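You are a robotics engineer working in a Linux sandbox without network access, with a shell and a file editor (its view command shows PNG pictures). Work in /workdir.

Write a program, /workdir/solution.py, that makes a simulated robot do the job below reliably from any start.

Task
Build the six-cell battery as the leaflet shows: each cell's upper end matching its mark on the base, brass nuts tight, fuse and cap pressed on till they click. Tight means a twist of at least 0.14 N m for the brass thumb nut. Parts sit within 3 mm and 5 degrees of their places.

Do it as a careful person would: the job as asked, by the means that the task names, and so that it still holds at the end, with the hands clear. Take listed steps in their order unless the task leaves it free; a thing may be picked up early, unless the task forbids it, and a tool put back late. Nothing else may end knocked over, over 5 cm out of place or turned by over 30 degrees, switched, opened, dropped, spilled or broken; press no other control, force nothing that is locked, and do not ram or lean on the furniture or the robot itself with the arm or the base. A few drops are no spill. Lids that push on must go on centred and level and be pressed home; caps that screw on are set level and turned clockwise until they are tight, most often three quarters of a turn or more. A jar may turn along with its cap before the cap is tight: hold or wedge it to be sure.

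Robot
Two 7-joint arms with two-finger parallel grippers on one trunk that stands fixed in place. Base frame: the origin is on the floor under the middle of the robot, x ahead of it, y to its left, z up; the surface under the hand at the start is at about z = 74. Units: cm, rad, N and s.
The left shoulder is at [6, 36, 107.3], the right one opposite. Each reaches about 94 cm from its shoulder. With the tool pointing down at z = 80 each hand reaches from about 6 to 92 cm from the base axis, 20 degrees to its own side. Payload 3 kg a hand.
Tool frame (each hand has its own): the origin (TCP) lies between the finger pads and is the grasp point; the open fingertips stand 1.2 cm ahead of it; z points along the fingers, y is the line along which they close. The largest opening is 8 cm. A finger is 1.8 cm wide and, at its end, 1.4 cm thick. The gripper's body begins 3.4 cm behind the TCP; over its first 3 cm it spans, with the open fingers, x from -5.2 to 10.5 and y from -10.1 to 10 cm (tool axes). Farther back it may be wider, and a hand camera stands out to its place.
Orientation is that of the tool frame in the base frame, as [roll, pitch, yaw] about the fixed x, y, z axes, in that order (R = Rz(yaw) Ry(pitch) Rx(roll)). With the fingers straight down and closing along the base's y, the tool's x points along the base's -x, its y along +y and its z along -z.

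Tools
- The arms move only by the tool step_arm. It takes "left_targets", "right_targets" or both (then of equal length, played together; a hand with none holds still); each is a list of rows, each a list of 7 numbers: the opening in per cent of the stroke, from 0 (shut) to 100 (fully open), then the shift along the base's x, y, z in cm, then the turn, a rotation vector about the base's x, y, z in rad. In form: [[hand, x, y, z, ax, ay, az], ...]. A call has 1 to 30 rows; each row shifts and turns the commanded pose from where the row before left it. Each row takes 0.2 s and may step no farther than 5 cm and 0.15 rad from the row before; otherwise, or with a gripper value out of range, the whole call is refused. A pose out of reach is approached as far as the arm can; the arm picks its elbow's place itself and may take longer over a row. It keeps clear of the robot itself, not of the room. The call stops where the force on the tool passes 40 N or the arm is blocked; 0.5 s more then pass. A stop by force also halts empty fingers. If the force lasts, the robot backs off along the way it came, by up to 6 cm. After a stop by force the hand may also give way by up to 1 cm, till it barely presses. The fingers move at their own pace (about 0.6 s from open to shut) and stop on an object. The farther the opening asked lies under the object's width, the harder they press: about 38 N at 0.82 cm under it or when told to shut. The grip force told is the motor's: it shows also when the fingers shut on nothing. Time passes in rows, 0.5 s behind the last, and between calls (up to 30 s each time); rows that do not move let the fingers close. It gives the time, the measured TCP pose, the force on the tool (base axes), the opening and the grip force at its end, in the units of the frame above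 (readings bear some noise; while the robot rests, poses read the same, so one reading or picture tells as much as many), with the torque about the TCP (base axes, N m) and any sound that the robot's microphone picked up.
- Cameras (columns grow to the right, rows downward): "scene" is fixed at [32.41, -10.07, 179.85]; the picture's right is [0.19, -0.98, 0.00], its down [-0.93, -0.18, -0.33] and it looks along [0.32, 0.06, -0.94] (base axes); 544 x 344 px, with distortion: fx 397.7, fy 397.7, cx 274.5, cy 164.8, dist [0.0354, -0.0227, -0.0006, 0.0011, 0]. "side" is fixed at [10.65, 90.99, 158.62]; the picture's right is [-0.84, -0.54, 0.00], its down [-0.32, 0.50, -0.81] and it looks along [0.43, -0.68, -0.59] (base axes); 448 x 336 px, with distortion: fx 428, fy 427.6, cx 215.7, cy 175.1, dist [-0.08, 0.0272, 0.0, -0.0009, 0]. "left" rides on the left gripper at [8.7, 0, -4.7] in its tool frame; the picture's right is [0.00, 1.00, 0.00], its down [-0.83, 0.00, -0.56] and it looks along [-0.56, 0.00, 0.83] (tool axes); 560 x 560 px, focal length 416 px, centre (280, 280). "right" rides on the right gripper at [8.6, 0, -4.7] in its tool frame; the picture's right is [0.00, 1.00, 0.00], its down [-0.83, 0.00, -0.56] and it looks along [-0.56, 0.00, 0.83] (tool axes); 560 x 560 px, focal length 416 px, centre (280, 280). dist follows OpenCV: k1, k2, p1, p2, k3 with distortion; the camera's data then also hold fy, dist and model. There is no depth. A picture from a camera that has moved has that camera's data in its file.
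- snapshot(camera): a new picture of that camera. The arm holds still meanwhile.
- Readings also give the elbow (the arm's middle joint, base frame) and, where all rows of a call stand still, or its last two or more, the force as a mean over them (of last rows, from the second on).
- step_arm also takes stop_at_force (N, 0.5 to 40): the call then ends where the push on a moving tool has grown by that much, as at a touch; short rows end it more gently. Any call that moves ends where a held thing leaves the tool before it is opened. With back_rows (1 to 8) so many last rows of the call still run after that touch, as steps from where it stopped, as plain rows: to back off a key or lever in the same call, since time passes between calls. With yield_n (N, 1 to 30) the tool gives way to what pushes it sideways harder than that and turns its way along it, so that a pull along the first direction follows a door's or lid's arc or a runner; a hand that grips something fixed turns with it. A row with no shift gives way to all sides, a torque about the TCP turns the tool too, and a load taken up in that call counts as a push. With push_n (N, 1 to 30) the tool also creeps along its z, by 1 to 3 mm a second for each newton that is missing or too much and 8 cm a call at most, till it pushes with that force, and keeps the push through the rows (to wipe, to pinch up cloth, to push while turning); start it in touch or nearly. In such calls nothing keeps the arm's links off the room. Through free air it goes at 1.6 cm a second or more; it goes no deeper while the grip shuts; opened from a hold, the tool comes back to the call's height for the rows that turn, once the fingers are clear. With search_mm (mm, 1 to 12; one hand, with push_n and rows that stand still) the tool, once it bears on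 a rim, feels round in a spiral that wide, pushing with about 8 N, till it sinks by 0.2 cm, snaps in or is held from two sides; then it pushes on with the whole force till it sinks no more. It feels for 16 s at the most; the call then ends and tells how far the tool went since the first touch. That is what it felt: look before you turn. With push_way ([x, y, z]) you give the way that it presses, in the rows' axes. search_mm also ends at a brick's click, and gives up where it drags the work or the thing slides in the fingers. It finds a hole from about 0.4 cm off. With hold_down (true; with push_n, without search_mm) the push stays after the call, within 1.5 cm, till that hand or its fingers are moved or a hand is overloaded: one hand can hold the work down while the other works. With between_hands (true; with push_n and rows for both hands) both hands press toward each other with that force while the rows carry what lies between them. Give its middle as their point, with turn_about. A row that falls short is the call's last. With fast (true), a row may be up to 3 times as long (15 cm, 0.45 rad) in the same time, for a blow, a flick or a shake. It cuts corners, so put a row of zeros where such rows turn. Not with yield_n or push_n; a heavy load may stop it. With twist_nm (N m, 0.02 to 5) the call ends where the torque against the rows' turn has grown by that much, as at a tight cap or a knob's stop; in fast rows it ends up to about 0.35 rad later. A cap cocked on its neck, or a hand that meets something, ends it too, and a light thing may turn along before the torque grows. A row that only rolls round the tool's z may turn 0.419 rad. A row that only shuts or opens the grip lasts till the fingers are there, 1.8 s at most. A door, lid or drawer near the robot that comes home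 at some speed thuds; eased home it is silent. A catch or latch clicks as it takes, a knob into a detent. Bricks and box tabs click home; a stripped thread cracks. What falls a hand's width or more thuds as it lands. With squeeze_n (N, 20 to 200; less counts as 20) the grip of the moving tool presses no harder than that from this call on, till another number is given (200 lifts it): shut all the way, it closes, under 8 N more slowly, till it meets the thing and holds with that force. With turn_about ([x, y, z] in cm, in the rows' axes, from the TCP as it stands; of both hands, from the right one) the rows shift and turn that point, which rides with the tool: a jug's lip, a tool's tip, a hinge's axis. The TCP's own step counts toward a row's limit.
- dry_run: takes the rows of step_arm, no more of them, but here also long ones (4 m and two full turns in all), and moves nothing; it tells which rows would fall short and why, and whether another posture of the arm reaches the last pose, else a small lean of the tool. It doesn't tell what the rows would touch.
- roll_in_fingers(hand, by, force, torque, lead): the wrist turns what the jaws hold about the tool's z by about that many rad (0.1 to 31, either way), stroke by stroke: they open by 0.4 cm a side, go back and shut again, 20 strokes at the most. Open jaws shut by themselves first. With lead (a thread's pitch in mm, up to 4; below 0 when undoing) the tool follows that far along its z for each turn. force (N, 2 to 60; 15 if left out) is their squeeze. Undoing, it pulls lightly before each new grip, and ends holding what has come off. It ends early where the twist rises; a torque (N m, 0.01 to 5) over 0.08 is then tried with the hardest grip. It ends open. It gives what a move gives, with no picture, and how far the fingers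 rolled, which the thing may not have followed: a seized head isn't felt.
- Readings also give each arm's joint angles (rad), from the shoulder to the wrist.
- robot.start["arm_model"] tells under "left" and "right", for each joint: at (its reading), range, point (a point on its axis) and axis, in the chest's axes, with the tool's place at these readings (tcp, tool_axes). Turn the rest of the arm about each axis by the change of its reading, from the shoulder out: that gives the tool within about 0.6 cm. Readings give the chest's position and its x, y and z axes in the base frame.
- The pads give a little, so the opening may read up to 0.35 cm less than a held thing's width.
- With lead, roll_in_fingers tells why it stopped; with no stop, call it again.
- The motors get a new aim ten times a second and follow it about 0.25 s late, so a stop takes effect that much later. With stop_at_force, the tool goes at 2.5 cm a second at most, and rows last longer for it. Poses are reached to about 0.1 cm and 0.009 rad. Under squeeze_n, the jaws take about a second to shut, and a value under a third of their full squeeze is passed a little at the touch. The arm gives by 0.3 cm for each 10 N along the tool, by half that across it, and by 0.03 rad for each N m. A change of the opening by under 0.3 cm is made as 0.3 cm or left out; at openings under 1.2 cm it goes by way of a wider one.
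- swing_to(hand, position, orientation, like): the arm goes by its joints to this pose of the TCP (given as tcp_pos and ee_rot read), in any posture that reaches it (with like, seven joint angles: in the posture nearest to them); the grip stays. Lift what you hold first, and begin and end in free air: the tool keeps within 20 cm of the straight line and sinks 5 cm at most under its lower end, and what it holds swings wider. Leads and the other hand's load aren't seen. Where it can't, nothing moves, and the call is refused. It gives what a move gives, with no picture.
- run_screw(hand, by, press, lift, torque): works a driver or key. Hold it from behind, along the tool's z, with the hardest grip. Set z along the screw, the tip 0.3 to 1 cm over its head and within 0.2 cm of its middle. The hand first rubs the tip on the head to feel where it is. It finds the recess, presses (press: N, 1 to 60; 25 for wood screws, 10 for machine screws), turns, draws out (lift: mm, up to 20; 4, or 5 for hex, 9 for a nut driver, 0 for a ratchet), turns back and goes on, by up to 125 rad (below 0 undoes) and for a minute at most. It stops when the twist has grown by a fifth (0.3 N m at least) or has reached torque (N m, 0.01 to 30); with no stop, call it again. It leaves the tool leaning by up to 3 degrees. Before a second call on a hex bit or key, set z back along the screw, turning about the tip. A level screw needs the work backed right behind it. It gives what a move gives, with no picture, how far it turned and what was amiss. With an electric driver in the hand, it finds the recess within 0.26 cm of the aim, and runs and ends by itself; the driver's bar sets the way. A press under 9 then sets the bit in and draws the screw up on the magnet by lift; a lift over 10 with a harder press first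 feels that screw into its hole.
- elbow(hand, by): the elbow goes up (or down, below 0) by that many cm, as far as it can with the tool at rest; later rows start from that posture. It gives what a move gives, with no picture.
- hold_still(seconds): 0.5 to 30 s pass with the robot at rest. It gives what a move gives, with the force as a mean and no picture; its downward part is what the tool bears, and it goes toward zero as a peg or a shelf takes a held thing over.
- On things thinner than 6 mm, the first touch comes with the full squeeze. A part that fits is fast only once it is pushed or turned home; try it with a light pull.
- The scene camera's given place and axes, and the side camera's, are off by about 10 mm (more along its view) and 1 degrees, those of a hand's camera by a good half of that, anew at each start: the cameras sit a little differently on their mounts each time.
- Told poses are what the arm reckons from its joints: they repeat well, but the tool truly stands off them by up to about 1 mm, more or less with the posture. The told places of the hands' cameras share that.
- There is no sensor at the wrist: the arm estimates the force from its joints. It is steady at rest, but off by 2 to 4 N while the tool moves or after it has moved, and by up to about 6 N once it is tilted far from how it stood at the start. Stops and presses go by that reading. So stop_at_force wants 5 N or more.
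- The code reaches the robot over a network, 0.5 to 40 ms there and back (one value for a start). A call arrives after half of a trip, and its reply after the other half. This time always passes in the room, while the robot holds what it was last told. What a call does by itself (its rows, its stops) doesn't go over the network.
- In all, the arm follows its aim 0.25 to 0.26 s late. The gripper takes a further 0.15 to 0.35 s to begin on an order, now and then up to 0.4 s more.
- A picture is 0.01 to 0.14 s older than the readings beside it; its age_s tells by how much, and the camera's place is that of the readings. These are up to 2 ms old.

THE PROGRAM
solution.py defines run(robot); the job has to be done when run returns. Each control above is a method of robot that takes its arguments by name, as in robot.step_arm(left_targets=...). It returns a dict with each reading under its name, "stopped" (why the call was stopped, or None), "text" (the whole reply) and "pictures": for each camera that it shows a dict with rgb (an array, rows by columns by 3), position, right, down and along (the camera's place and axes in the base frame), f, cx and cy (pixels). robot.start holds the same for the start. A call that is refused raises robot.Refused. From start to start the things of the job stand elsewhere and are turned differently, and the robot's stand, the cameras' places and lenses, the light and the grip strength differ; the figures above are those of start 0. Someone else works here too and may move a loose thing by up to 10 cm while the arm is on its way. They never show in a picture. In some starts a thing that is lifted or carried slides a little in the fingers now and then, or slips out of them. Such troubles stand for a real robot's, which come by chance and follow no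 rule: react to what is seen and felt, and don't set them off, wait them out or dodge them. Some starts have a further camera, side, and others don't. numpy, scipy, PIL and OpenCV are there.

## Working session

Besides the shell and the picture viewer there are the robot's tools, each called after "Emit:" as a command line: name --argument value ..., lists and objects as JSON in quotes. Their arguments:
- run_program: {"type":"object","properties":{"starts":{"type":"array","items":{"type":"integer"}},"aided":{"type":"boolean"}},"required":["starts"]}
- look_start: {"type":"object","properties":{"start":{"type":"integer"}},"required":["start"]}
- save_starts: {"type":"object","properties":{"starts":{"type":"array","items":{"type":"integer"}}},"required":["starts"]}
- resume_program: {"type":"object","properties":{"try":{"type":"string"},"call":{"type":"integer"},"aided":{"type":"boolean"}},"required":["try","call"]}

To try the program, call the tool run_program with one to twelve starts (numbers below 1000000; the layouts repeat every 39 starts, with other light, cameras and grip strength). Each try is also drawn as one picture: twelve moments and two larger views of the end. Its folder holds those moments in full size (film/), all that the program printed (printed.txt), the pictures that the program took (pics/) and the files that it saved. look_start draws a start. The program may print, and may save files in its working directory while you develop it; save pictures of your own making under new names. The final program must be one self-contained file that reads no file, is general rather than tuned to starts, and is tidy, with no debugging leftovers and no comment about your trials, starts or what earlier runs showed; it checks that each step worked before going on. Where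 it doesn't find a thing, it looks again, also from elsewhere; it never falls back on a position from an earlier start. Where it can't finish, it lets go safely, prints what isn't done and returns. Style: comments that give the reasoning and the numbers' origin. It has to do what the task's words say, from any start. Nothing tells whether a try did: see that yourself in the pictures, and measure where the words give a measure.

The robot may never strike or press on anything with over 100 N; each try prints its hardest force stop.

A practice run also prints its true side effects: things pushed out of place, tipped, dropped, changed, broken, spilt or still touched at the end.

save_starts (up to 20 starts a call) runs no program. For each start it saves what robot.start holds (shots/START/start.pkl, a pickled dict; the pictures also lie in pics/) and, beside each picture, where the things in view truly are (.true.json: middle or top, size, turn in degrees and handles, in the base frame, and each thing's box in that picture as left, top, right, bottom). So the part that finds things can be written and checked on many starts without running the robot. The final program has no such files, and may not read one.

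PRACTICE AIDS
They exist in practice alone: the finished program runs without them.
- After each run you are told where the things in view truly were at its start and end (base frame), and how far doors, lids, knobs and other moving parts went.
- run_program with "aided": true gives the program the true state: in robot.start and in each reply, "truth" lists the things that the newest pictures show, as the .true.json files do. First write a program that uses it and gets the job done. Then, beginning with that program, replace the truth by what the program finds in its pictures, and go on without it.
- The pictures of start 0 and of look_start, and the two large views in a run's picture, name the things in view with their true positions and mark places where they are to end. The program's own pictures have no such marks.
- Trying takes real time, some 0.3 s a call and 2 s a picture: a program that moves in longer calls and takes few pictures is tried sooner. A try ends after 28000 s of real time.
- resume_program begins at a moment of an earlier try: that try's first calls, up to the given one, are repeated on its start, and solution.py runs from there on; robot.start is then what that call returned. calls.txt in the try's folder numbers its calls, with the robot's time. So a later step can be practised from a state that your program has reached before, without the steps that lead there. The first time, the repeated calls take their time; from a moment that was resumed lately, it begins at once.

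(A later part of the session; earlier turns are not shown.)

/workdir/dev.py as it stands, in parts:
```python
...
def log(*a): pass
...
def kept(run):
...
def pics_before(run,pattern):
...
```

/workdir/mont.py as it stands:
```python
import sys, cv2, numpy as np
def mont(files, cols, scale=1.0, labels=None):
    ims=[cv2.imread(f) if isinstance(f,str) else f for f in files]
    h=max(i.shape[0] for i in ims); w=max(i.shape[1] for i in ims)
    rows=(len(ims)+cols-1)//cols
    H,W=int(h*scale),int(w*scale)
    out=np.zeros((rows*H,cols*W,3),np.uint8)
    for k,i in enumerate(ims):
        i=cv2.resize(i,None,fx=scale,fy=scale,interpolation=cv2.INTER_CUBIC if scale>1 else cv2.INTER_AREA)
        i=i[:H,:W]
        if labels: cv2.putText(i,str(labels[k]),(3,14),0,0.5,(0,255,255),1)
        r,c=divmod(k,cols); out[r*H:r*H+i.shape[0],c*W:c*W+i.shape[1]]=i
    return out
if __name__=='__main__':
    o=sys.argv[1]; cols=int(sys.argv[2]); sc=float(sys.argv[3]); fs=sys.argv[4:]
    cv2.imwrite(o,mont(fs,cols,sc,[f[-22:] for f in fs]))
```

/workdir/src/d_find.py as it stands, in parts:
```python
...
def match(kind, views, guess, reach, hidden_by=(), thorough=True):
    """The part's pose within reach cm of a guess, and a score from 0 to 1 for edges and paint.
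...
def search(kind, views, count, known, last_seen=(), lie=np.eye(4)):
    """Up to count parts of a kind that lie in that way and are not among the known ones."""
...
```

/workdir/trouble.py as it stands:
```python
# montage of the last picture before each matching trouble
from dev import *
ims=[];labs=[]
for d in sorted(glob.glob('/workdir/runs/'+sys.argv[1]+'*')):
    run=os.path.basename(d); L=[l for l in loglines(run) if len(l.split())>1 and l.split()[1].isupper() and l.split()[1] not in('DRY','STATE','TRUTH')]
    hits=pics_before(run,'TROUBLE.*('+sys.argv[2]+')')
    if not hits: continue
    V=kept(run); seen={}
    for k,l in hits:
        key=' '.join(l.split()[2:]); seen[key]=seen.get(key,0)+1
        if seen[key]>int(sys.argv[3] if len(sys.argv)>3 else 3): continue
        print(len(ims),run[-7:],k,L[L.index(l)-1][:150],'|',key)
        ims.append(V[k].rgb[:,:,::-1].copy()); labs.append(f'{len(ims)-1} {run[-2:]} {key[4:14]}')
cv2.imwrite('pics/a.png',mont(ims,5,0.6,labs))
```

View /workdir/pics/a.png

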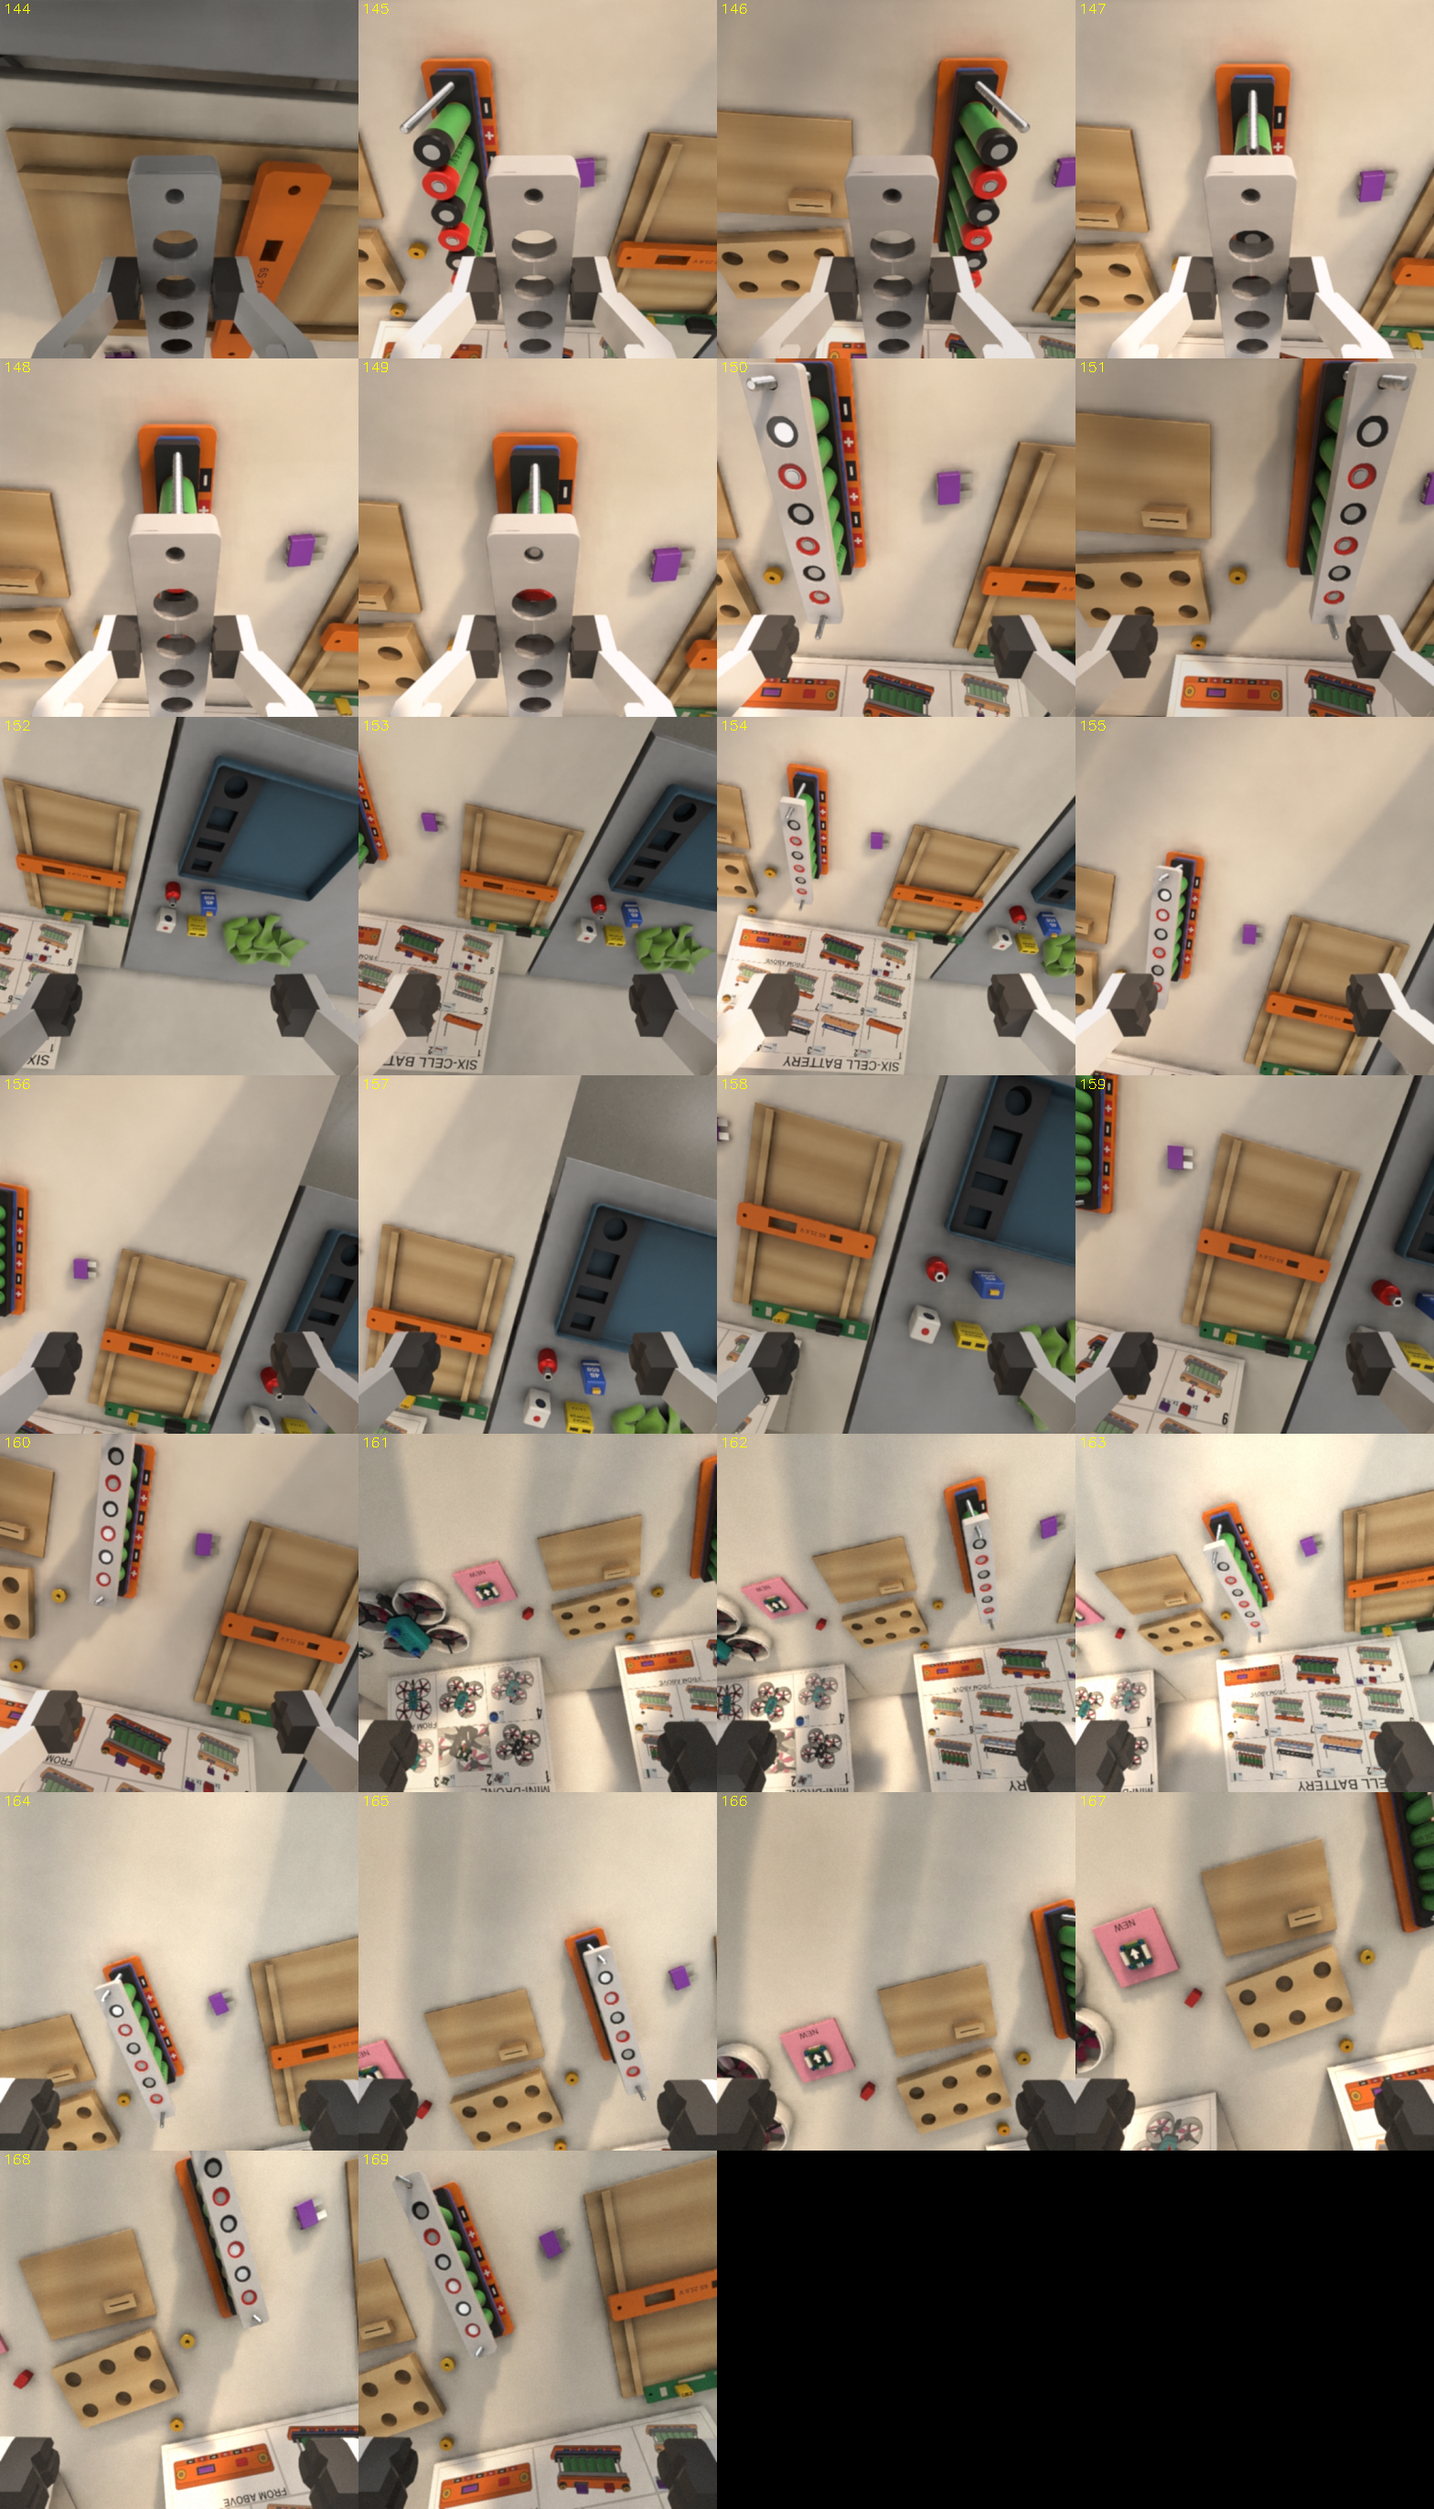

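```bash
cd /workdir && export PYTHONPATH=$PYTHONPATH:/workdir && cat > tmp/scores.py <<'E'
import glob,re,collections,numpy as np,sys
S=collections.defaultdict(list)
for d in sorted(glob.glob('/workdir/runs/0*')):
    n=int(d.split('/')[-1][:3])
    if n<int(sys.argv[1]): continue
    try: L=open(d+'/log.txt').read().splitlines()
    except: continue
    tag=d.split('/')[-1].replace('_start',':'); first=True
    for l in L:
        w=l.split()
        if len(w)<3: continue
        if w[1]=='FOUND':
            for k,s in re.findall(r'([a-z][a-z ]*)\[[^\]]*\]t\d+s([\d.]+)',l):
                if float(s)>0: S['FOUND '+k.strip()].append((float(s),tag))
        m=re.match(r'\s*[\d.]+ (SEEN|INSPECT|HELD) ([a-z ]+) ([\d.]+)',l)
        if m: S[m[1]+' '+m[2]].append((float(m[3]),tag))
for k in sorted(S):
    v=sorted(S[k]); print(k,len(v),'med',v[len(v)//2][0],' '.join(f'{s}({t})' for s,t in v[:5]))
E
python3 tmp/scores.py 37; cat > tmp/g1.py <<'E'
from dev import *
V=kept('043_start122')
for k,pts in ((150,[(100,150),(120,260),(280,300),(30,400)]),(151,[(470,160),(280,100)]),(144,[(230,290),(280,130)]),(154,[(120,170),(300,100)]),(168,[(380,150),(300,330)])):
    v=V[k]
    for p in pts:
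        c=v.rgb[p[1]-3:p[1]+4,p[0]-3:p[0]+4].mean((0,1)); b=(c/v.camera.white).astype(np.float32)
        print(k,p,c.round(),v.camera.white.round(),cv2.cvtColor(b[None,None],cv2.COLOR_RGB2HSV)[0,0].round(2))
E
python3 tmp/g1.py
```

```text
FOUND base 223 med 0.71 0.44(040:78) 0.46(040:78) 0.48(039:78) 0.48(039:84) 0.48(039:84)
FOUND black 126 med 0.89 0.61(043:155) 0.7(040:116) 0.71(039:104) 0.73(041:43) 0.75(040:116)
FOUND cap 222 med 0.82 0.43(037:58) 0.44(043:129) 0.46(043:129) 0.47(037:61) 0.48(037:58)
FOUND conta 174 med 0.73 0.39(039:78) 0.39(040:78) 0.44(038:39) 0.44(038:39) 0.44(040:78)
FOUND cover 177 med 0.94 0.71(043:133) 0.76(040:84) 0.77(039:84) 0.77(040:91) 0.78(040:84)
FOUND fuse 212 med 0.76 0.47(040:84) 0.49(039:84) 0.54(040:84) 0.55(039:106) 0.56(039:78)
FOUND grey 164 med 0.81 0.58(040:78) 0.59(043:155) 0.6(040:85) 0.61(039:78) 0.64(039:78)
FOUND link 126 med 0.89 0.69(039:106) 0.7(040:78) 0.74(040:78) 0.74(043:127) 0.77(039:108)
FOUND minus 420 med 0.5 0.32(039:106) 0.34(039:98) 0.35(039:98) 0.37(043:122) 0.38(039:106)
FOUND nut 373 med 0.72 0.37(037:58) 0.37(043:131) 0.39(037:61) 0.4(043:131) 0.42(037:61)
FOUND plus 407 med 0.61 0.3(043:136) 0.32(043:136) 0.4(037:59) 0.4(043:122) 0.41(039:106)
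HELD black holder 152 med 0.92 0.47(038:40) 0.5(038:40) 0.52(038:40) 0.68(039:84) 0.69(039:84)
HELD cap 225 med 1.03 0.61(037:61) 0.65(037:59) 0.67(037:61) 0.68(037:58) 0.69(037:58)
HELD contact board 190 med 0.82 0.56(039:113) 0.58(039:113) 0.6(039:113) 0.61(038:60) 0.61(039:113)
HELD cover 158 med 0.91 0.21(040:85) 0.54(038:40) 0.55(038:40) 0.55(038:40) 0.56(038:40)
HELD fuse 231 med 0.93 0.16(040:78) 0.43(038:39) 0.47(039:78) 0.58(039:106) 0.59(039:106)
HELD grey holder 193 med 0.82 0.44(043:122) 0.46(039:108) 0.46(039:108) 0.46(040:116) 0.46(043:122)
HELD link strip 155 med 0.93 0.54(038:40) 0.56(038:40) 0.57(038:40) 0.69(038:40) 0.69(040:91)
HELD minus cell 488 med 0.77 0.13(040:85) 0.21(038:40) 0.46(038:40) 0.47(043:136) 0.48(039:108)
HELD nut 390 med 1.17 0.34(043:125) 0.43(038:40) 0.45(037:61) 0.46(037:58) 0.48(039:108)
HELD plus cell 510 med 0.75 0.0(039:84) 0.21(038:40) 0.21(038:40) 0.27(038:40) 0.32(038:40)
INSPECT base 21 med 0.88 0.8(040:116) 0.81(043:121) 0.82(039:95) 0.83(039:78) 0.84(039:113)
INSPECT black holder 38 med 0.92 0.68(040:106) 0.73(039:98) 0.75(040:80) 0.75(043:125) 0.76(039:95)
INSPECT cap 86 med 0.95 0.29(037:59) 0.3(043:129) 0.47(037:59) 0.55(037:59) 0.58(037:59)
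INSPECT contact board 44 med 0.8 0.2(039:78) 0.38(040:78) 0.5(040:79) 0.59(039:102) 0.62(039:78)
INSPECT cover 38 med 0.91 0.68(039:98) 0.76(040:116) 0.78(040:85) 0.82(040:113) 0.82(040:80)
INSPECT fuse 89 med 0.78 0.29(039:84) 0.31(039:84) 0.33(039:84) 0.35(039:84) 0.47(039:106)
INSPECT grey holder 46 med 0.83 0.48(039:106) 0.62(040:106) 0.65(043:155) 0.66(043:155) 0.69(039:98)
INSPECT link strip 52 med 0.88 0.6(039:98) 0.77(043:122) 0.77(043:133) 0.79(043:125) 0.8(040:84)
INSPECT minus cell 135 med 0.57 0.28(039:98) 0.35(039:98) 0.36(039:106) 0.37(040:106) 0.38(039:106)
INSPECT nut 150 med 0.78 0.29(037:61) 0.44(043:131) 0.48(037:58) 0.49(043:131) 0.5(037:59)
INSPECT plus cell 142 med 0.71 0.36(043:136) 0.39(043:136) 0.4(040:106) 0.41(039:102) 0.45(043:122)
SEEN black holder 38 med 0.88 0.73(040:116) 0.74(039:98) 0.77(040:84) 0.78(039:78) 0.78(039:84)
SEEN cap 67 med 0.94 0.52(040:106) 0.57(040:80) 0.58(038:40) 0.59(040:80) 0.62(040:116)
SEEN contact board 36 med 0.72 0.61(039:84) 0.62(039:98) 0.63(039:106) 0.64(043:155) 0.66(040:80)
SEEN cover 36 med 0.87 0.63(043:155) 0.64(039:84) 0.67(039:98) 0.72(039:113) 0.75(039:78)
SEEN fuse 67 med 0.65 0.0(039:78) 0.31(039:98) 0.39(040:106) 0.47(040:106) 0.49(039:102)
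SEEN grey holder 40 med 0.79 0.13(043:122) 0.49(039:106) 0.58(040:80) 0.62(039:98) 0.62(043:127)
SEEN link strip 38 med 0.89 0.7(043:122) 0.75(040:106) 0.78(039:98) 0.83(040:91) 0.84(038:39)
SEEN minus cell 114 med 0.73 0.49(039:98) 0.49(039:98) 0.51(039:106) 0.55(043:129) 0.56(040:80)
SEEN nut 89 med 0.64 0.39(040:85) 0.39(043:129) 0.41(040:80) 0.43(039:98) 0.45(043:127)
SEEN plus cell 115 med 0.75 0.1(043:136) 0.44(039:98) 0.48(040:106) 0.5(039:106) 0.5(039:98)
150 (100, 150) [188. 173. 161.] [180. 168. 152.] [265.9    0.02   1.06]
150 (120, 260) [202. 187. 175.] [180. 168. 152.] [255.2    0.03   1.15]
150 (280, 300) [226. 204. 178.] [180. 168. 152.] [29.61  0.07  1.25]
150 (30, 400) [91. 64. 38.] [180. 168. 152.] [31.26  0.5   0.5 ]
151 (470, 160) [161. 148. 136.] [180. 168. 152.] [299.31   0.02   0.9 ]
151 (280, 100) [171. 152. 130.] [180. 168. 152.] [31.76  0.1   0.95]
144 (230, 290) [118. 115. 110.] [180. 168. 152.] [215.57   0.09   0.72]
144 (280, 130) [46. 44. 38.] [180. 168. 152.] [77.37  0.03  0.26]
154 (120, 170) [164. 156. 147.] [180. 168. 152.] [221.81   0.06   0.96]
154 (300, 100) [230. 212. 187.] [180. 168. 152.] [36.35  0.04  1.28]
168 (380, 150) [165. 114. 107.] [197. 184. 165.] [351.89   0.26   0.84]
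168 (300, 330) [173. 161. 143.] [197. 184. 165.] [39.11  0.01  0.88]
```

```bash
cd /workdir && export PYTHONPATH=$PYTHONPATH:/workdir && cat > tmp/slips.py <<'E'
import glob,re,sys,numpy as np
W={'link strip':'link','black holder':'black cell','grey holder':'grey cell','contact board':'contact','cover':'cover','plus cell':'cell','minus cell':'cell','nut':'nut','fuse':'fuse','cap':'cap'}
for d in sorted(glob.glob('/workdir/runs/0*')):
    n=int(d.split('/')[-1][:3])
    if n<int(sys.argv[1]): continue
    try: L=open(d+'/log.txt').read().splitlines()
    except: continue
    for i,l in enumerate(L):
        m=re.search(r'TROUBLE the (.*) (slipped|could not be made)',l)
        if not m: continue
        tags=[x.split()[1] for x in L[max(i-40,0):i] if len(x.split())>1 and x.split()[1].isupper() and x.split()[1]!='DRY']
        tags=tags[::-1]; tags=tags[:tags.index('GRIP')+1] if 'GRIP' in tags else tags[:8]
        last=[x for x in L[:i] if '+' in x and ' t=' in x][-1]; pos=re.search(r' [LR]\[([^\]]*)\]',last)[1]
        T=re.findall(r'([a-z][a-z ]*)\[([^\]]*)\]y(-?\d+)t(\w+)',L[i+1])
        base=[t for t in T if t[0].strip()=='base']; b=np.array(eval(base[0][1])) if base else np.zeros(3)
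        c=[(t[1],t[3]) for t in T if t[0].strip().startswith(W[m[1]]) or t[0].strip().endswith(W[m[1]]) and W[m[1]]!='cell']
        if W[m[1]] in('cell','nut'): c=[x for x in c if x[1]!='0' or eval(x[0])[2] not in (77.5,78.1,79.1,74.6)]
        p=np.array(eval(pos))
        print(d.split('/')[-1].replace('_start',':'),m[1],m[2][:4],''.join(t[0] for t in tags[::-1]),'tcp-base',(p-b).round(0),[( (np.array(eval(x[0]))-b*(1,1,0)).round(1).tolist(),x[1]) for x in c])
E
python3 tmp/slips.py 36
```

```text
036:55 plus cell slip G tcp-base [-32. -16.   5.] [([0.2, -1.1, 79.1], '180'), ([-32.4, -16.2, 77.7], '4'), ([7.6, -17.3, 78.1], '180'), ([-0.2, 3.7, 79.1], '180')]
036:56 plus cell slip GHSP tcp-base [ 8. 22. 11.] [([25.9, 1.0, 78.1], '180'), ([13.3, 24.1, 75.1], '90'), ([31.3, 6.0, 78.1], '180'), ([25.6, -4.2, 78.1], '180')]
036:56 minus cell slip G tcp-base [14. 14.  5.] [([0.1, 1.1, 79.1], '180'), ([14.2, 14.1, 77.5], '180'), ([-0.1, -3.7, 79.1], '180')]
036:56 grey holder slip G tcp-base [-13.  32.  -0.] [([-9.7, 30.8, 74.6], '0')]
036:57 minus cell slip GHSP tcp-base [ 11. -18.  11.] [([19.7, -22.8, 76.9], '90'), ([19.1, -14.8, 78.1], '180'), ([-3.3, 1.8, 79.1], '180')]
036:57 cap coul IPLHHLAH tcp-base [-4.  2.  7.] [([-3.5, 1.9, 85.0], '1')]
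036:57 cap coul FPLHHLAH tcp-base [-4.  2.  7.] [([-3.8, 1.3, 84.9], '0')]
036:59 contact board slip GHSP tcp-base [14. 18.  8.] [([18.5, 24.9, 76.2], '3')]
036:59 nut slip GHSP tcp-base [  6. -21.   2.] []
036:61 black holder slip GHSP tcp-base [ 6. 20.  8.] [([8.1, 20.2, 75.8], '4')]
036:64 grey holder coul GH tcp-base [-22.  25.   0.] [([-19.9, 28.4, 78.5], '15')]
036:64 cap slip GHSP tcp-base [ 15. -16.  13.] [([29.8, -35.0, 74.9], '85')]
036:65 plus cell slip G tcp-base [ 9. -8.  5.] [([7.4, -6.8, 77.7], '28'), ([29.5, -13.1, 78.1], '180'), ([0.4, -1.1, 79.1], '180'), ([-1.1, 3.4, 79.1], '180')]
036:67 link strip slip GHSP tcp-base [-8.  4.  9.] [([-12.0, 3.5, 74.3], '0')]
036:67 black holder slip G tcp-base [ 6. 26.  1.] [([6.3, 22.5, 76.0], '0')]
036:67 black holder slip GHSP tcp-base [ 6. 19.  8.] [([6.4, 21.6, 76.0], '0')]
036:67 plus cell slip GHSP tcp-base [ 6.  5. 15.] [([3.0, -23.2, 78.1], '180'), ([8.2, -18.0, 78.1], '180'), ([5.9, 5.8, 75.1], '90'), ([3.0, -28.4, 78.1], '180')]
037:58 nut slip G tcp-base [21.  2. -0.] [([23.9, 3.8, 74.6], '180')]
037:58 cap slip G tcp-base [-5. -8. -1.] [([-5.1, -7.5, 74.8], '180')]
037:59 nut slip G tcp-base [  6. -24.  -0.] [([4.6, -19.6, 74.6], '180')]
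038:39 plus cell slip GHSP tcp-base [-6.  6. 15.] [([-13.5, 1.7, 75.8], '101'), ([11.8, -21.6, 78.1], '180'), ([17.0, -16.3, 78.1], '180'), ([11.9, -26.8, 78.1], '180')]
038:40 plus cell slip GHSP tcp-base [14. -5. 12.] [([-1.1, -0.2, 79.1], '180'), ([35.2, -9.7, 78.1], '180'), ([13.2, -6.6, 75.4], '96'), ([3.6, 0.4, 79.1], '180')]
038:40 plus cell coul GHSPLHHLAH tcp-base [-3. -0.  3.] [([-1.2, -0.2, 79.1], '179'), ([35.3, -9.7, 78.1], '180'), ([-3.4, -0.4, 79.2], '4'), ([3.6, 0.4, 79.1], '180')]
038:40 plus cell coul IPLHHLAH tcp-base [-3. -0.  3.] [([-1.2, -0.1, 79.1], '179'), ([35.3, -9.7, 78.1], '180'), ([-3.4, -0.4, 79.2], '4'), ([3.5, 0.5, 79.1], '180')]
038:40 minus cell slip GHSP tcp-base [ 1. -7. 15.] [([-1.2, -0.1, 79.1], '180'), ([13.5, -1.4, 75.1], '90'), ([3.6, 0.5, 79.1], '180')]
038:40 minus cell coul GHSPLHHLAH tcp-base [-6. -1.  3.] [([-1.2, -0.1, 79.1], '180'), ([-5.8, -0.7, 79.1], '177'), ([3.6, 0.5, 79.1], '180')]
038:40 nut slip GHSP tcp-base [22.  2.  2.] [([-8.1, -0.9, 84.8], '0')]
039:78 plus cell slip GHSP tcp-base [ 12. -28.  12.] [([0.1, -1.2, 79.1], '180'), ([16.9, -16.3, 78.1], '180'), ([5.8, -29.5, 75.1], '91'), ([0.1, 3.6, 79.1], '180')]
039:78 minus cell slip G tcp-base [ 17. -16.   5.] [([0.0, -1.2, 79.1], '180'), ([16.8, -16.3, 78.1], '180'), ([0.1, 3.6, 79.1], '180')]
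039:78 contact board slip G tcp-base [-12.  -6.  -0.] [([-15.0, -7.5, 75.0], '0')]
039:78 contact board slip G tcp-base [-12.  -6.  -0.] [([-14.6, -7.7, 75.0], '0')]
039:84 plus cell coul GHSPLHHLAH tcp-base [-1.  2.  3.] [([3.6, -21.1, 78.1], '180'), ([-0.7, 1.2, 79.2], '3'), ([8.3, -15.5, 78.1], '180'), ([-1.9, 3.1, 79.1], '180')]
039:89 plus cell slip G tcp-base [ 53. -40.   5.] [([31.4, -33.6, 78.1], '180'), ([0.0, -1.1, 79.1], '180'), ([0.0, 3.7, 79.1], '180'), ([34.0, -33.7, 74.9], '0')]
039:89 minus cell slip G tcp-base [ 31. -34.   5.] [([31.4, -33.6, 78.1], '180'), ([0.0, -1.1, 79.1], '180'), ([0.0, 3.7, 79.1], '180')]Traceback (most recent call last):
  File "/workdir/tmp/slips.py", line 16, in <module>
    c=[(t[1],t[3]) for t in T if t[0].strip().startswith(W[m[1]]) or t[0].strip().endswith(W[m[1]]) and W[m[1]]!='cell']
                                                         ~^^^^^^
KeyError: 'base'
```

```bash
cd /workdir && export PYTHONPATH=$PYTHONPATH:/workdir && sed -i "s/W={'link strip'/W={'base':'base','link strip'/; s/if W\[m\[1\]\] in('cell','nut'): c=.*/if W[m[1]] in('cell','nut'): c=[x for x in c if x[1] not in ('0','180') or eval(x[0])[2] not in (77.5,78.1,79.1,85.0)]/" tmp/slips.py && python3 tmp/slips.py 40; sed -n '/nut slipped/,$p' runs/043_start131/log.txt | grep -E "TROUBLE|INSPECT|TAKE|PICK|GRIP|LIES|passed|PUT|DRAG|STAGE" | cut -c1-180 | head -50; grep -A1 "TROUBLE.*nut" runs/043_start131/log.txt | grep -o "nut\[[^]]*\][^ ]*"
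```

```text
040:78 minus cell slip G tcp-base [ 46. -13.   5.] []
040:78 nut slip GHSP tcp-base [12. -6.  7.] [([12.8, -7.8, 74.7], '5')]
040:78 fuse coul GHSPSH tcp-base [33.  4.  6.] [([34.1, 4.3, 74.4], '90')]
040:78 fuse slip GHSPSHTTS tcp-base [33.  4. 21.] [([34.1, 4.3, 74.4], '90')]
040:81 minus cell slip G tcp-base [ 30. -38.   5.] []
040:85 minus cell coul GH tcp-base [ 23. -16.   5.] [([20.2, -20.4, 74.9], '0')]
040:85 minus cell slip GHTTS tcp-base [ 23. -16.   6.] [([20.2, -20.4, 74.9], '0')]
040:85 cover coul GH tcp-base [ 3. 27.  1.] [([3.1, 23.4, 75.9], '0')]
040:85 cover slip GHTTS tcp-base [ 3. 27.  2.] [([3.1, 23.4, 75.9], '0')]
043:125 plus cell slip G tcp-base [-21. -17.   5.] []
043:127 cover slip GHSP tcp-base [-16.  20.   6.] [([-16.8, 24.8, 74.5], '180')]
043:127 nut slip GHSP tcp-base [ 18. -29.   7.] [([11.2, -29.9, 74.6], '0')]
043:127 fuse slip GHSP tcp-base [-8.  2.  6.] [([-8.4, -0.7, 74.4], '90')]
043:129 nut slip GHSP tcp-base [-14. -12.   3.] [([-11.8, -0.9, 74.6], '0'), ([-15.2, -12.6, 74.6], '0')]
043:129 nut slip GHSP tcp-base [-10.   2.   2.] [([-10.7, 1.0, 74.6], '0')]
043:129 nut slip LHHLAHIS tcp-base [-12. -15.   7.] [([-11.1, -13.1, 74.6], '0')]
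043:129 cap slip GHSP tcp-base [ 7.  3. 11.] [([6.4, 4.0, 75.4], '49')]
043:131 link strip slip GHSP tcp-base [-4. 24.  6.] [([-3.4, 20.0, 75.7], '0')]
043:131 nut slip GHSP tcp-base [ 14. -17.   6.] [([24.9, -25.8, 75.0], '85')]
043:133 grey holder slip GHSP tcp-base [-15.  12.   9.] [([-18.3, 12.9, 74.9], '13')]
043:136 plus cell slip GHSPS tcp-base [-7. -8. 14.] [([4.0, -1.6, 79.5], '16')]
043:139 plus cell slip G tcp-base [17.  7.  5.] []
043:139 plus cell slip G tcp-base [17.  7.  5.] []
 934.4 TROUBLE the nut slipped out of the fingers
 992.6 PICK 2.1 right nut
1000.8 LIES [(1, np.float64(0.41)), (90, np.float64(0.77)), (156, np.float64(0.46))]
1000.8 INSPECT nut 0.77 [ 77.372 -16.324  74.948] 90 [ 0.48   0.592  1.036  2.228  1.18  -1.172]
1002.7 PICK 4.54 right nut
1004.2 TAKE right nut 0.55 cost 2.2 lean 23 True [ 0.     0.007  0.065 -0.001 -0.     0.   ]
1006.1 TROUBLE the fingers met something beside the nut
1074.0 PICK 6.06 right nut
1079.2 LIES [(37, np.float64(0.27)), (88, np.float64(0.58)), (157, np.float64(0.32))]
1079.2 INSPECT nut 0.61 [ 77.382 -16.345  74.996] 88 [ 0.018  0.018  0.11  -0.007 -0.075  0.511]
1080.6 PICK 5.96 right nut
1081.6 TAKE right nut 0.73 cost 3.0 lean 15 True [-0.    -0.002 -0.007  0.001 -0.    -0.   ]
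1083.3 TROUBLE the fingers met something beside the nut
1136.7 PICK 6.96 right nut
1143.3 LIES [(32, np.float64(0.36)), (92, np.float64(0.58)), (175, np.float64(0.35))]
1143.4 INSPECT nut 0.66 [ 77.347 -16.34   75.039] 92 [-0.027 -0.01   0.098 -0.04   0.023  0.497]
1146.7 PICK 6.98 right nut
1147.8 TAKE right nut 0.37 cost 2.2 lean 23 True [ 0.01   0.017  0.098 -0.     0.     0.   ]
1149.6 TROUBLE the fingers met something beside the nut
1194.1 DRAG 8.356412941192794 (np.float64(3.671060863944898), 'right', array([ 77.74 , -16.713,  77.292]), array([ 0.134,  0.036, -0.99 ]), array([6., 0., 0.]))
1194.1 PICK 8.36 right nut
1199.8 LIES [(1, np.float64(0.27)), (89, np.float64(0.57)), (177, np.float64(0.37))]
1199.8 INSPECT nut 0.62 [ 77.37  -16.319  74.985] 89 [-0.018 -0.039  0.083 -0.031 -0.002  0.002]
1203.1 DRAG 8.422747072823874 (np.float64(3.6754004322808984), 'right', array([ 77.175, -16.257,  77.291]), array([ 0.036,  0.134, -0.99 ]), array([6., 0., 0.]))
1203.1 PICK 8.42 right nut
1204.2 TAKE right nut 0.79 cost 3.1 lean 23 True [ 0.011  0.019  0.002 -0.    -0.    -0.   ]
1206.0 TROUBLE the fingers met something beside the nut
1254.2 DRAG 9.480998214630084 (np.float64(3.9249749889738546), 'right', array([ 77.176, -16.244,  77.299]), array([ 0.036,  0.134, -0.99 ]), array([6., 0., 0.]))
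1254.2 PICK 9.48 right nut
1258.8 LIES [(25, np.float64(0.32)), (85, np.float64(0.44)), (179, np.float64(0.3))]
1258.8 INSPECT nut 0.49 [ 76.528 -17.506  74.898] 85 [ 0.028 -0.122  1.473 -2.987 -0.009 -0.013]
1261.5 DRAG 9.3941166213101 (np.float64(4.669344852669304), 'right', array([ 77.159, -16.282,  77.291]), array([ 0.036,  0.134, -0.99 ]), array([6., 0., 0.]))
1261.5 PICK 9.39 right nut
1262.6 TAKE right nut 0.51 cost 2.9 lean 0 True [-0.014  0.026  0.008 -0.    -0.     0.   ]
1264.6 TROUBLE the fingers met something beside the nut
1302.6 DRAG 11.371024832474655 (np.float64(4.5700587579753185), 'right', array([ 77.717, -16.813,  77.294]), array([ 0.139,  0.   , -0.99 ]), array([ 5.  , -8.66,  0.  ]))
1305.2     +step_arm {'right_targets': 21, 'push_n': 7, 'push_way': [0, 0, -1]} t=1258.1 R[80.04, -20.61, 75.35] F[-0.4, -1.0, -1.3] w0.0 J[0.1, 1.0, 0.2, 1.3, -0.3, 0.7, 0.4] | st
1354.5 DRAG 10.22316836572619 (np.float64(4.359186391781733), 'right', array([ 76.52 , -17.896,  77.317]), array([-0.121, -0.07 , -0.99 ]), array([ 0., 10.,  0.]))
1354.5 PICK 10.22 right nut
1359.0 LIES [(7, np.float64(0.39)), (91, np.float64(0.6)), (147, np.float64(0.35))]
1359.0 INSPECT nut 0.66 [ 77.657 -17.123  74.9  ] 91 [ 0.148 -0.017  0.103 -0.025 -0.052 -0.003]
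1361.6 DRAG 9.760857521163292 (np.float64(4.1665338850807805), 'right', array([ 77.026, -16.898,  77.287]), array([ 0.   ,  0.139, -0.99 ]), array([6., 0., 0.]))
1361.6 PICK 9.76 right nut
1362.9 TAKE right nut 0.22 cost 2.2 lean 23 True [ 0.     0.009  0.124  0.    -0.     0.   ]
1364.8 TROUBLE the fingers met something beside the nut
1410.2 PICK 2.17 left nut
1414.3 LIES [(42, np.float64(0.35)), (89, np.float64(0.3)), (146, np.float64(0.27))]
1414.4 INSPECT nut 0.44 [72.656 54.306 75.048] 42 [ 0.055  0.107 -0.194  0.112  0.084  0.199]
1414.4 TROUBLE the nut is not where it seemed to be
1454.6 DRAG 8.06699341633341 (np.float64(1.8480440513308682), 'right', array([ 76.484, -17.974,  77.327]), array([-0.121, -0.07 , -0.99 ]), array([ 0., 10.,  0.]))
nut[86.7, -19.7, 75.0]y99t85
nut[69.9, 5.0, 85.0]y116t0
nut[77.1, -16.9, 75.0]y-33t90
nut[69.9, 5.0, 85.0]y116t0
nut[77.1, -16.9, 75.0]y-33t90
nut[69.9, 5.0, 85.0]y116t0
nut[77.1, -16.9, 75.0]y-33t90
nut[69.9, 5.0, 85.0]y116t0
nut[77.1, -16.9, 75.0]y-33t90
nut[69.9, 5.0, 85.0]y116t0
nut[77.0, -16.9, 75.0]y-33t90
nut[69.9, 5.0, 85.0]y116t0
nut[77.3, -17.6, 75.0]y-54t90
nut[69.9, 5.0, 85.0]y116t0
nut[77.3, -17.6, 75.0]y-54t90
nut[69.9, 5.0, 85.0]y116t0
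```

```bash
cd /workdir && export PYTHONPATH=$PYTHONPATH:/workdir && grep -o "TRUTH.*" runs/043_start127/log.txt | grep -o " cover\[[^]]*\][^ ]*"; grep -B14 "cover slipped" runs/043_start127/log.txt | sed 's/J\[[^]]*\]//' | cut -c1-200;  sed -n '/cover slipped/,$p' runs/043_start127/log.txt | grep -E "TROUBLE|INSPECT|TAKE|PICK|GRIP|LIES|HELD|PUT|DRAG|STAGE|SEEN" | cut -c1-150 | head -16; python3 trouble.py 043_start131 "nut" 7 > /dev/null
```

```text
 cover[49.4, 19.5, 75.4]y65t6
 cover[46.5, 20.4, 74.5]y75t180
 cover[63.3, -4.4, 83.5]y-83t180
 cover[63.3, -4.4, 83.5]y-83t180
 cover[63.3, -4.4, 83.5]y-83t180
 cover[63.3, -4.4, 83.5]y-83t180
 750.8 PICK 0.54 left cover
 751.2     +step_arm {'left_targets': 2} t=587.8 L[47.24, 15.76, 78.95] F[-1.5, -0.8, 1.0] w4.37  | 
 751.4     +step_arm {'left_targets': 1, 'stop_at_force': 8} t=588.5 L[47.25, 15.71, 78.95] F[-1.0, -1.5, 0.4] w4.37  | 
 752.0     picture 170 left
 752.2 TAKE left cover 0.98 cost 0.2 lean 6 True [ 0.028 -0.04  -0.003  0.    -0.001  0.   ]
 752.9     +step_arm {'left_targets': 11, 'stop_at_force': 7} t=591.3 L[47.52, 15.92, 75.96] F[-0.9, -0.4, 0.6] w4.37  | 
 753.3     +step_arm {'left_targets': 1, 'squeeze_n': 200} t=592.4 L[47.5, 15.87, 75.97] F[-0.8, -1.2, 0.8] w3.13  | 
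 753.3 GRIP 3.13 3.2
 753.9     +step_arm {'left_targets': 3} t=593.5 L[47.45, 15.9, 79.54] F[-0.8, -0.7, -1.5] w3.13  | 
 754.5     picture 171 left
 754.5 HELD cover 0.98 1 [ 0.024  0.    -0.007 -0.    -0.008 -0.01 ]
 754.5 STATE 546 10
 754.7 PUT left cover (0, 0) (0.0, 9.0)
 755.2     +step_arm {'left_targets': 23} t=594.6 L[47.7, 15.56, 85.57] F[-0.7, 0.0, -0.6] w0.0  | stopped in row 4 (left hand): the held thing left the tool; the commanded pose is now the measured on
 755.2 TROUBLE the cover slipped out of the fingers
 755.2 TROUBLE the cover slipped out of the fingers
 860.8 PICK 0.47 left cover
 863.4 INSPECT cover 0.98 [46.52  20.339 74.046] 1 [-0.02   0.009 -0.015  0.018 -0.001 -0.001]
 864.6 PICK 0.43 left cover
 866.0 TAKE left cover 0.98 cost 0.0 lean 1 True [-0.002 -0.009 -0.002  0.    -0.     0.   ]
 867.2 GRIP 3.13 3.2
 868.3 HELD cover 0.96 1 [ 0.041  0.049 -0.025  0.007 -0.002  0.003]
 868.4 PUT left cover (0, 0) (0.0, 9.0)
 874.8 HELD cover 0.96 1 [-0.013 -0.002 -0.006  0.003  0.001 -0.001]
 876.2 HELD cover 0.97 1 [-0.002  0.002  0.001  0.001 -0.     0.   ]
 883.8 HELD cover 0.92 1 [ 0.006 -0.011  0.017  0.002 -0.002 -0.002]
 895.4 SEEN cover 0.94 [-8.152  0.007  9.041  8.248 -0.01   9.023]
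 897.2 PICK 0.51 right nut
 906.1 LIES [(3, np.float64(0.74)), (129, np.float64(0.41)), (178, np.float64(0.56))]
 906.2 INSPECT nut 0.79 [ 44.564 -20.209  74.054] 3 [-0.023  0.014  0.029  0.036  0.052  0.001]
 908.3 PICK 0.42 left nut
```

View /workdir/pics/a.png

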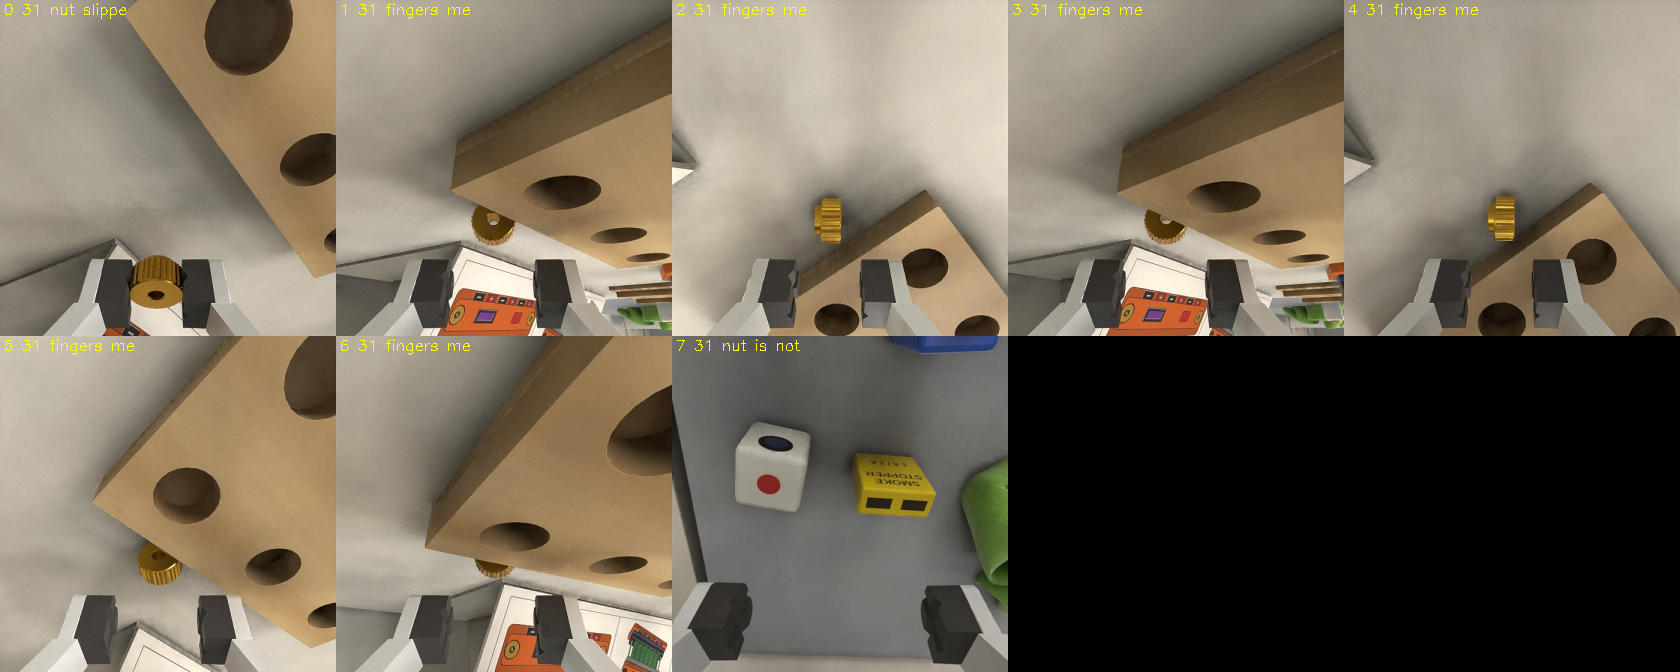

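```bash
cd /workdir && awk '$1>1000 && $1<1007 || $1>1080 && $1<1084 || $1>1302&&$1<1306' runs/043_start131/log.txt | sed 's/J\[[^]]*\]//' | cut -c1-190;  awk '$1>1454' runs/043_start131/log.txt | grep -E "TROUBLE|INSPECT|TAKE|PICK|GRIP|LIES|HELD|PUT|DRAG|STAGE|SEEN" | cut -c1-150 | head -8; for f in runs/039* runs/04[03]*; do echo -n "$f: "; grep -o "TRUTH.*" $f/log.txt | tail -1 | grep -oE "(link strip|holder|board|cover|nut|cap)\[[^]]*\]y-?[0-9]*t[0-9]*" | grep -vE "t[012]$" | tr '\n' ' '; echo; done | grep "\["
```

```text
1000.8 LIES [(1, np.float64(0.41)), (90, np.float64(0.77)), (156, np.float64(0.46))]
1000.8 INSPECT nut 0.77 [ 77.372 -16.324  74.948] 90 [ 0.48   0.592  1.036  2.228  1.18  -1.172]
1000.9 STATE 757 12
1002.7 PICK 4.54 right nut
1003.3     +step_arm {'right_targets': 4} t=866.2 R[76.14, -18.23, 78.46] F[-2.5, -0.2, -2.0] w3.15  | 
1003.5     +step_arm {'right_targets': 1, 'stop_at_force': 8} t=867.0 R[76.16, -18.22, 78.36] F[-1.5, 0.6, -1.6] w3.15  | 
1004.1     picture 237 right
1004.2 TAKE right nut 0.55 cost 2.2 lean 23 True [ 0.     0.007  0.065 -0.001 -0.     0.   ]
1004.9     +step_arm {'right_targets': 10, 'stop_at_force': 7} t=869.0 R[76.5, -17.81, 77.29] F[-2.4, -0.2, -2.3] w3.15  | stopped in row 7 (right hand): the force on the tool changed by as 
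1005.1     +step_arm {'right_targets': 1} t=869.7 R[76.05, -18.3, 78.32] F[-1.6, -0.7, -3.5] w3.15  | 
1005.4     +step_arm {'right_targets': 1} t=870.9 R[76.06, -18.31, 78.35] F[-1.5, -0.8, -4.1] w2.35  | 
1005.8     +step_arm {'right_targets': 10, 'stop_at_force': 7} t=872.5 R[76.31, -17.93, 77.28] F[-1.1, 0.6, -0.6] w2.35  | stopped in row 6 (right hand): the force on the tool changed by as 
1006.1     +step_arm {'right_targets': 1} t=873.2 R[76.18, -18.36, 78.29] F[-1.9, 0.2, -2.8] w2.35  | 
1006.1 TROUBLE the fingers met something beside the nut
1006.5 TRUTH base[61.8, 6.1, 79.4]y-7t0 link strip[61.7, 6.0, 75.3]y-7t0 black cell holder[61.7, 6.1, 76.2]y173t0 grey cell holder[61.7, 6.1, 82.2]y-7t0 contact board[61.7, 6.1, 83.8]y-7t0 c
1006.5 STATE 767 12
1080.6 PICK 5.96 right nut
1081.0     +step_arm {'right_targets': 2} t=944.4 R[76.13, -16.48, 78.89] F[-0.4, 0.3, -1.0] w2.4  | 
1081.2     +step_arm {'right_targets': 1, 'stop_at_force': 8} t=945.1 R[76.15, -16.47, 78.54] F[0.2, -0.6, -1.4] w2.4  | 
1081.6     picture 258 right
1081.6 TAKE right nut 0.73 cost 3.0 lean 15 True [-0.    -0.002 -0.007  0.001 -0.    -0.   ]
1082.1     +step_arm {'right_targets': 10, 'stop_at_force': 7} t=947.2 R[76.53, -16.73, 77.25] F[-0.4, -0.5, -0.6] w2.4  | stopped in row 7 (right hand): the force on the tool changed by as 
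1082.4     +step_arm {'right_targets': 1} t=948.1 R[76.18, -16.47, 78.44] F[-0.1, -0.2, -0.9] w2.4  | 
1082.6     +step_arm {'right_targets': 1} t=949.0 R[76.17, -16.46, 78.42] F[-1.1, -1.0, -0.6] w1.6  | 
1083.1     +step_arm {'right_targets': 10, 'stop_at_force': 7} t=950.9 R[76.49, -16.64, 77.21] F[-1.1, 0.0, -0.5] w1.6  | stopped in row 7 (right hand): the force on the tool changed by as m
1083.3     +step_arm {'right_targets': 1} t=951.8 R[76.16, -16.59, 78.45] F[-0.6, -1.0, -0.1] w1.6  | 
1083.3 TROUBLE the fingers met something beside the nut
1083.7 TRUTH base[61.8, 6.1, 79.4]y-7t0 link strip[61.7, 6.0, 75.3]y-7t0 black cell holder[61.7, 6.1, 76.2]y173t0 grey cell holder[61.7, 6.1, 82.2]y-7t0 contact board[61.7, 6.1, 83.8]y-7t0 c
1083.7 STATE 825 12
1302.6 DRAG 11.371024832474655 (np.float64(4.5700587579753185), 'right', array([ 77.717, -16.813,  77.294]), array([ 0.139,  0.   , -0.99 ]), array([ 5.  , -8.66,  0.  ]))
1303.5     +step_arm {'right_targets': 16} t=1253.4 R[77.87, -16.85, 78.86] F[0.1, -1.1, -0.9] w0.0  | 
1304.2     +step_arm {'right_targets': 6, 'stop_at_force': 6} t=1255.5 R[77.82, -16.92, 77.27] F[0.2, 0.3, 0.0] w0.0  | stopped in row 6 (right hand): the force on the tool changed by as muc
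1305.2     +step_arm {'right_targets': 21, 'push_n': 7, 'push_way': [0, 0, -1]} t=1258.1 R[80.04, -20.61, 75.35] F[-0.4, -1.0, -1.3] w0.0  | stops so far: 1, the hardest at 40 N / stopped in
1305.5     +step_arm {'right_targets': 3} t=1259.3 R[79.98, -20.59, 78.28] F[0.2, 0.5, -3.3] w0.0  | stops so far: 1, the hardest at 40 N
1305.5 STATE 1066 12
1454.6 DRAG 8.06699341633341 (np.float64(1.8480440513308682), 'right', array([ 76.484, -17.974,  77.327]), array([-0.121, -0.07 , -0.99 ]), array([ 0.
1492.9 PICK 5.02 right nut
1496.9 LIES [(2, np.float64(0.72)), (97, np.float64(0.49)), (176, np.float64(0.47))]
1497.0 INSPECT nut 0.76 [ 78.034 -15.45   73.926] 2 [-0.069 -0.057 -0.081 -0.019 -0.003  0.005]
1499.1 PICK 5.01 right nut
1500.3 TAKE right nut 0.61 cost 0.0 lean 0 True [-0.003 -0.007  0.    -0.     0.    -0.   ]
1501.2 GRIP 1.9 1.95
1502.1 HELD nut 1.29 0 [ 0.004  0.016  0.023 -0.     0.    -0.   ]
runs/039_start91: holder[49.2, 31.7, 75.4]y157t17 
runs/043_start122: board[82.8, 19.7, 76.2]y93t3 
runs/043_start127: cover[63.3, -4.4, 83.5]y-83t180 
```

```bash
cd /workdir && export PYTHONPATH=$PYTHONPATH:/workdir && cat > tmp/g2.py <<'E'
from dev import *
run='043_start127'; V=kept(run)
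ks=[k for k,l in pics_before(run,'INSPECT (cover|link|black|grey|contact)')]
ks=sorted(set(ks+[k-1 for k in ks[-2:]]+[k for k,l in pics_before(run,'SEEN cover')]))
cv2.imwrite('pics/a.png',mont([V[k].rgb[:,:,::-1].copy() for k in ks],4,0.8,[str(k) for k in ks]))
E
python3 tmp/g2.py; ls start0/pics pics | head -40
```

```text
pics:
a.png
b.png

start0/pics:
000_left.json
000_left.png
000_right.json
000_right.png
000_scene.json
000_scene.png
000_side.json
000_side.png
```

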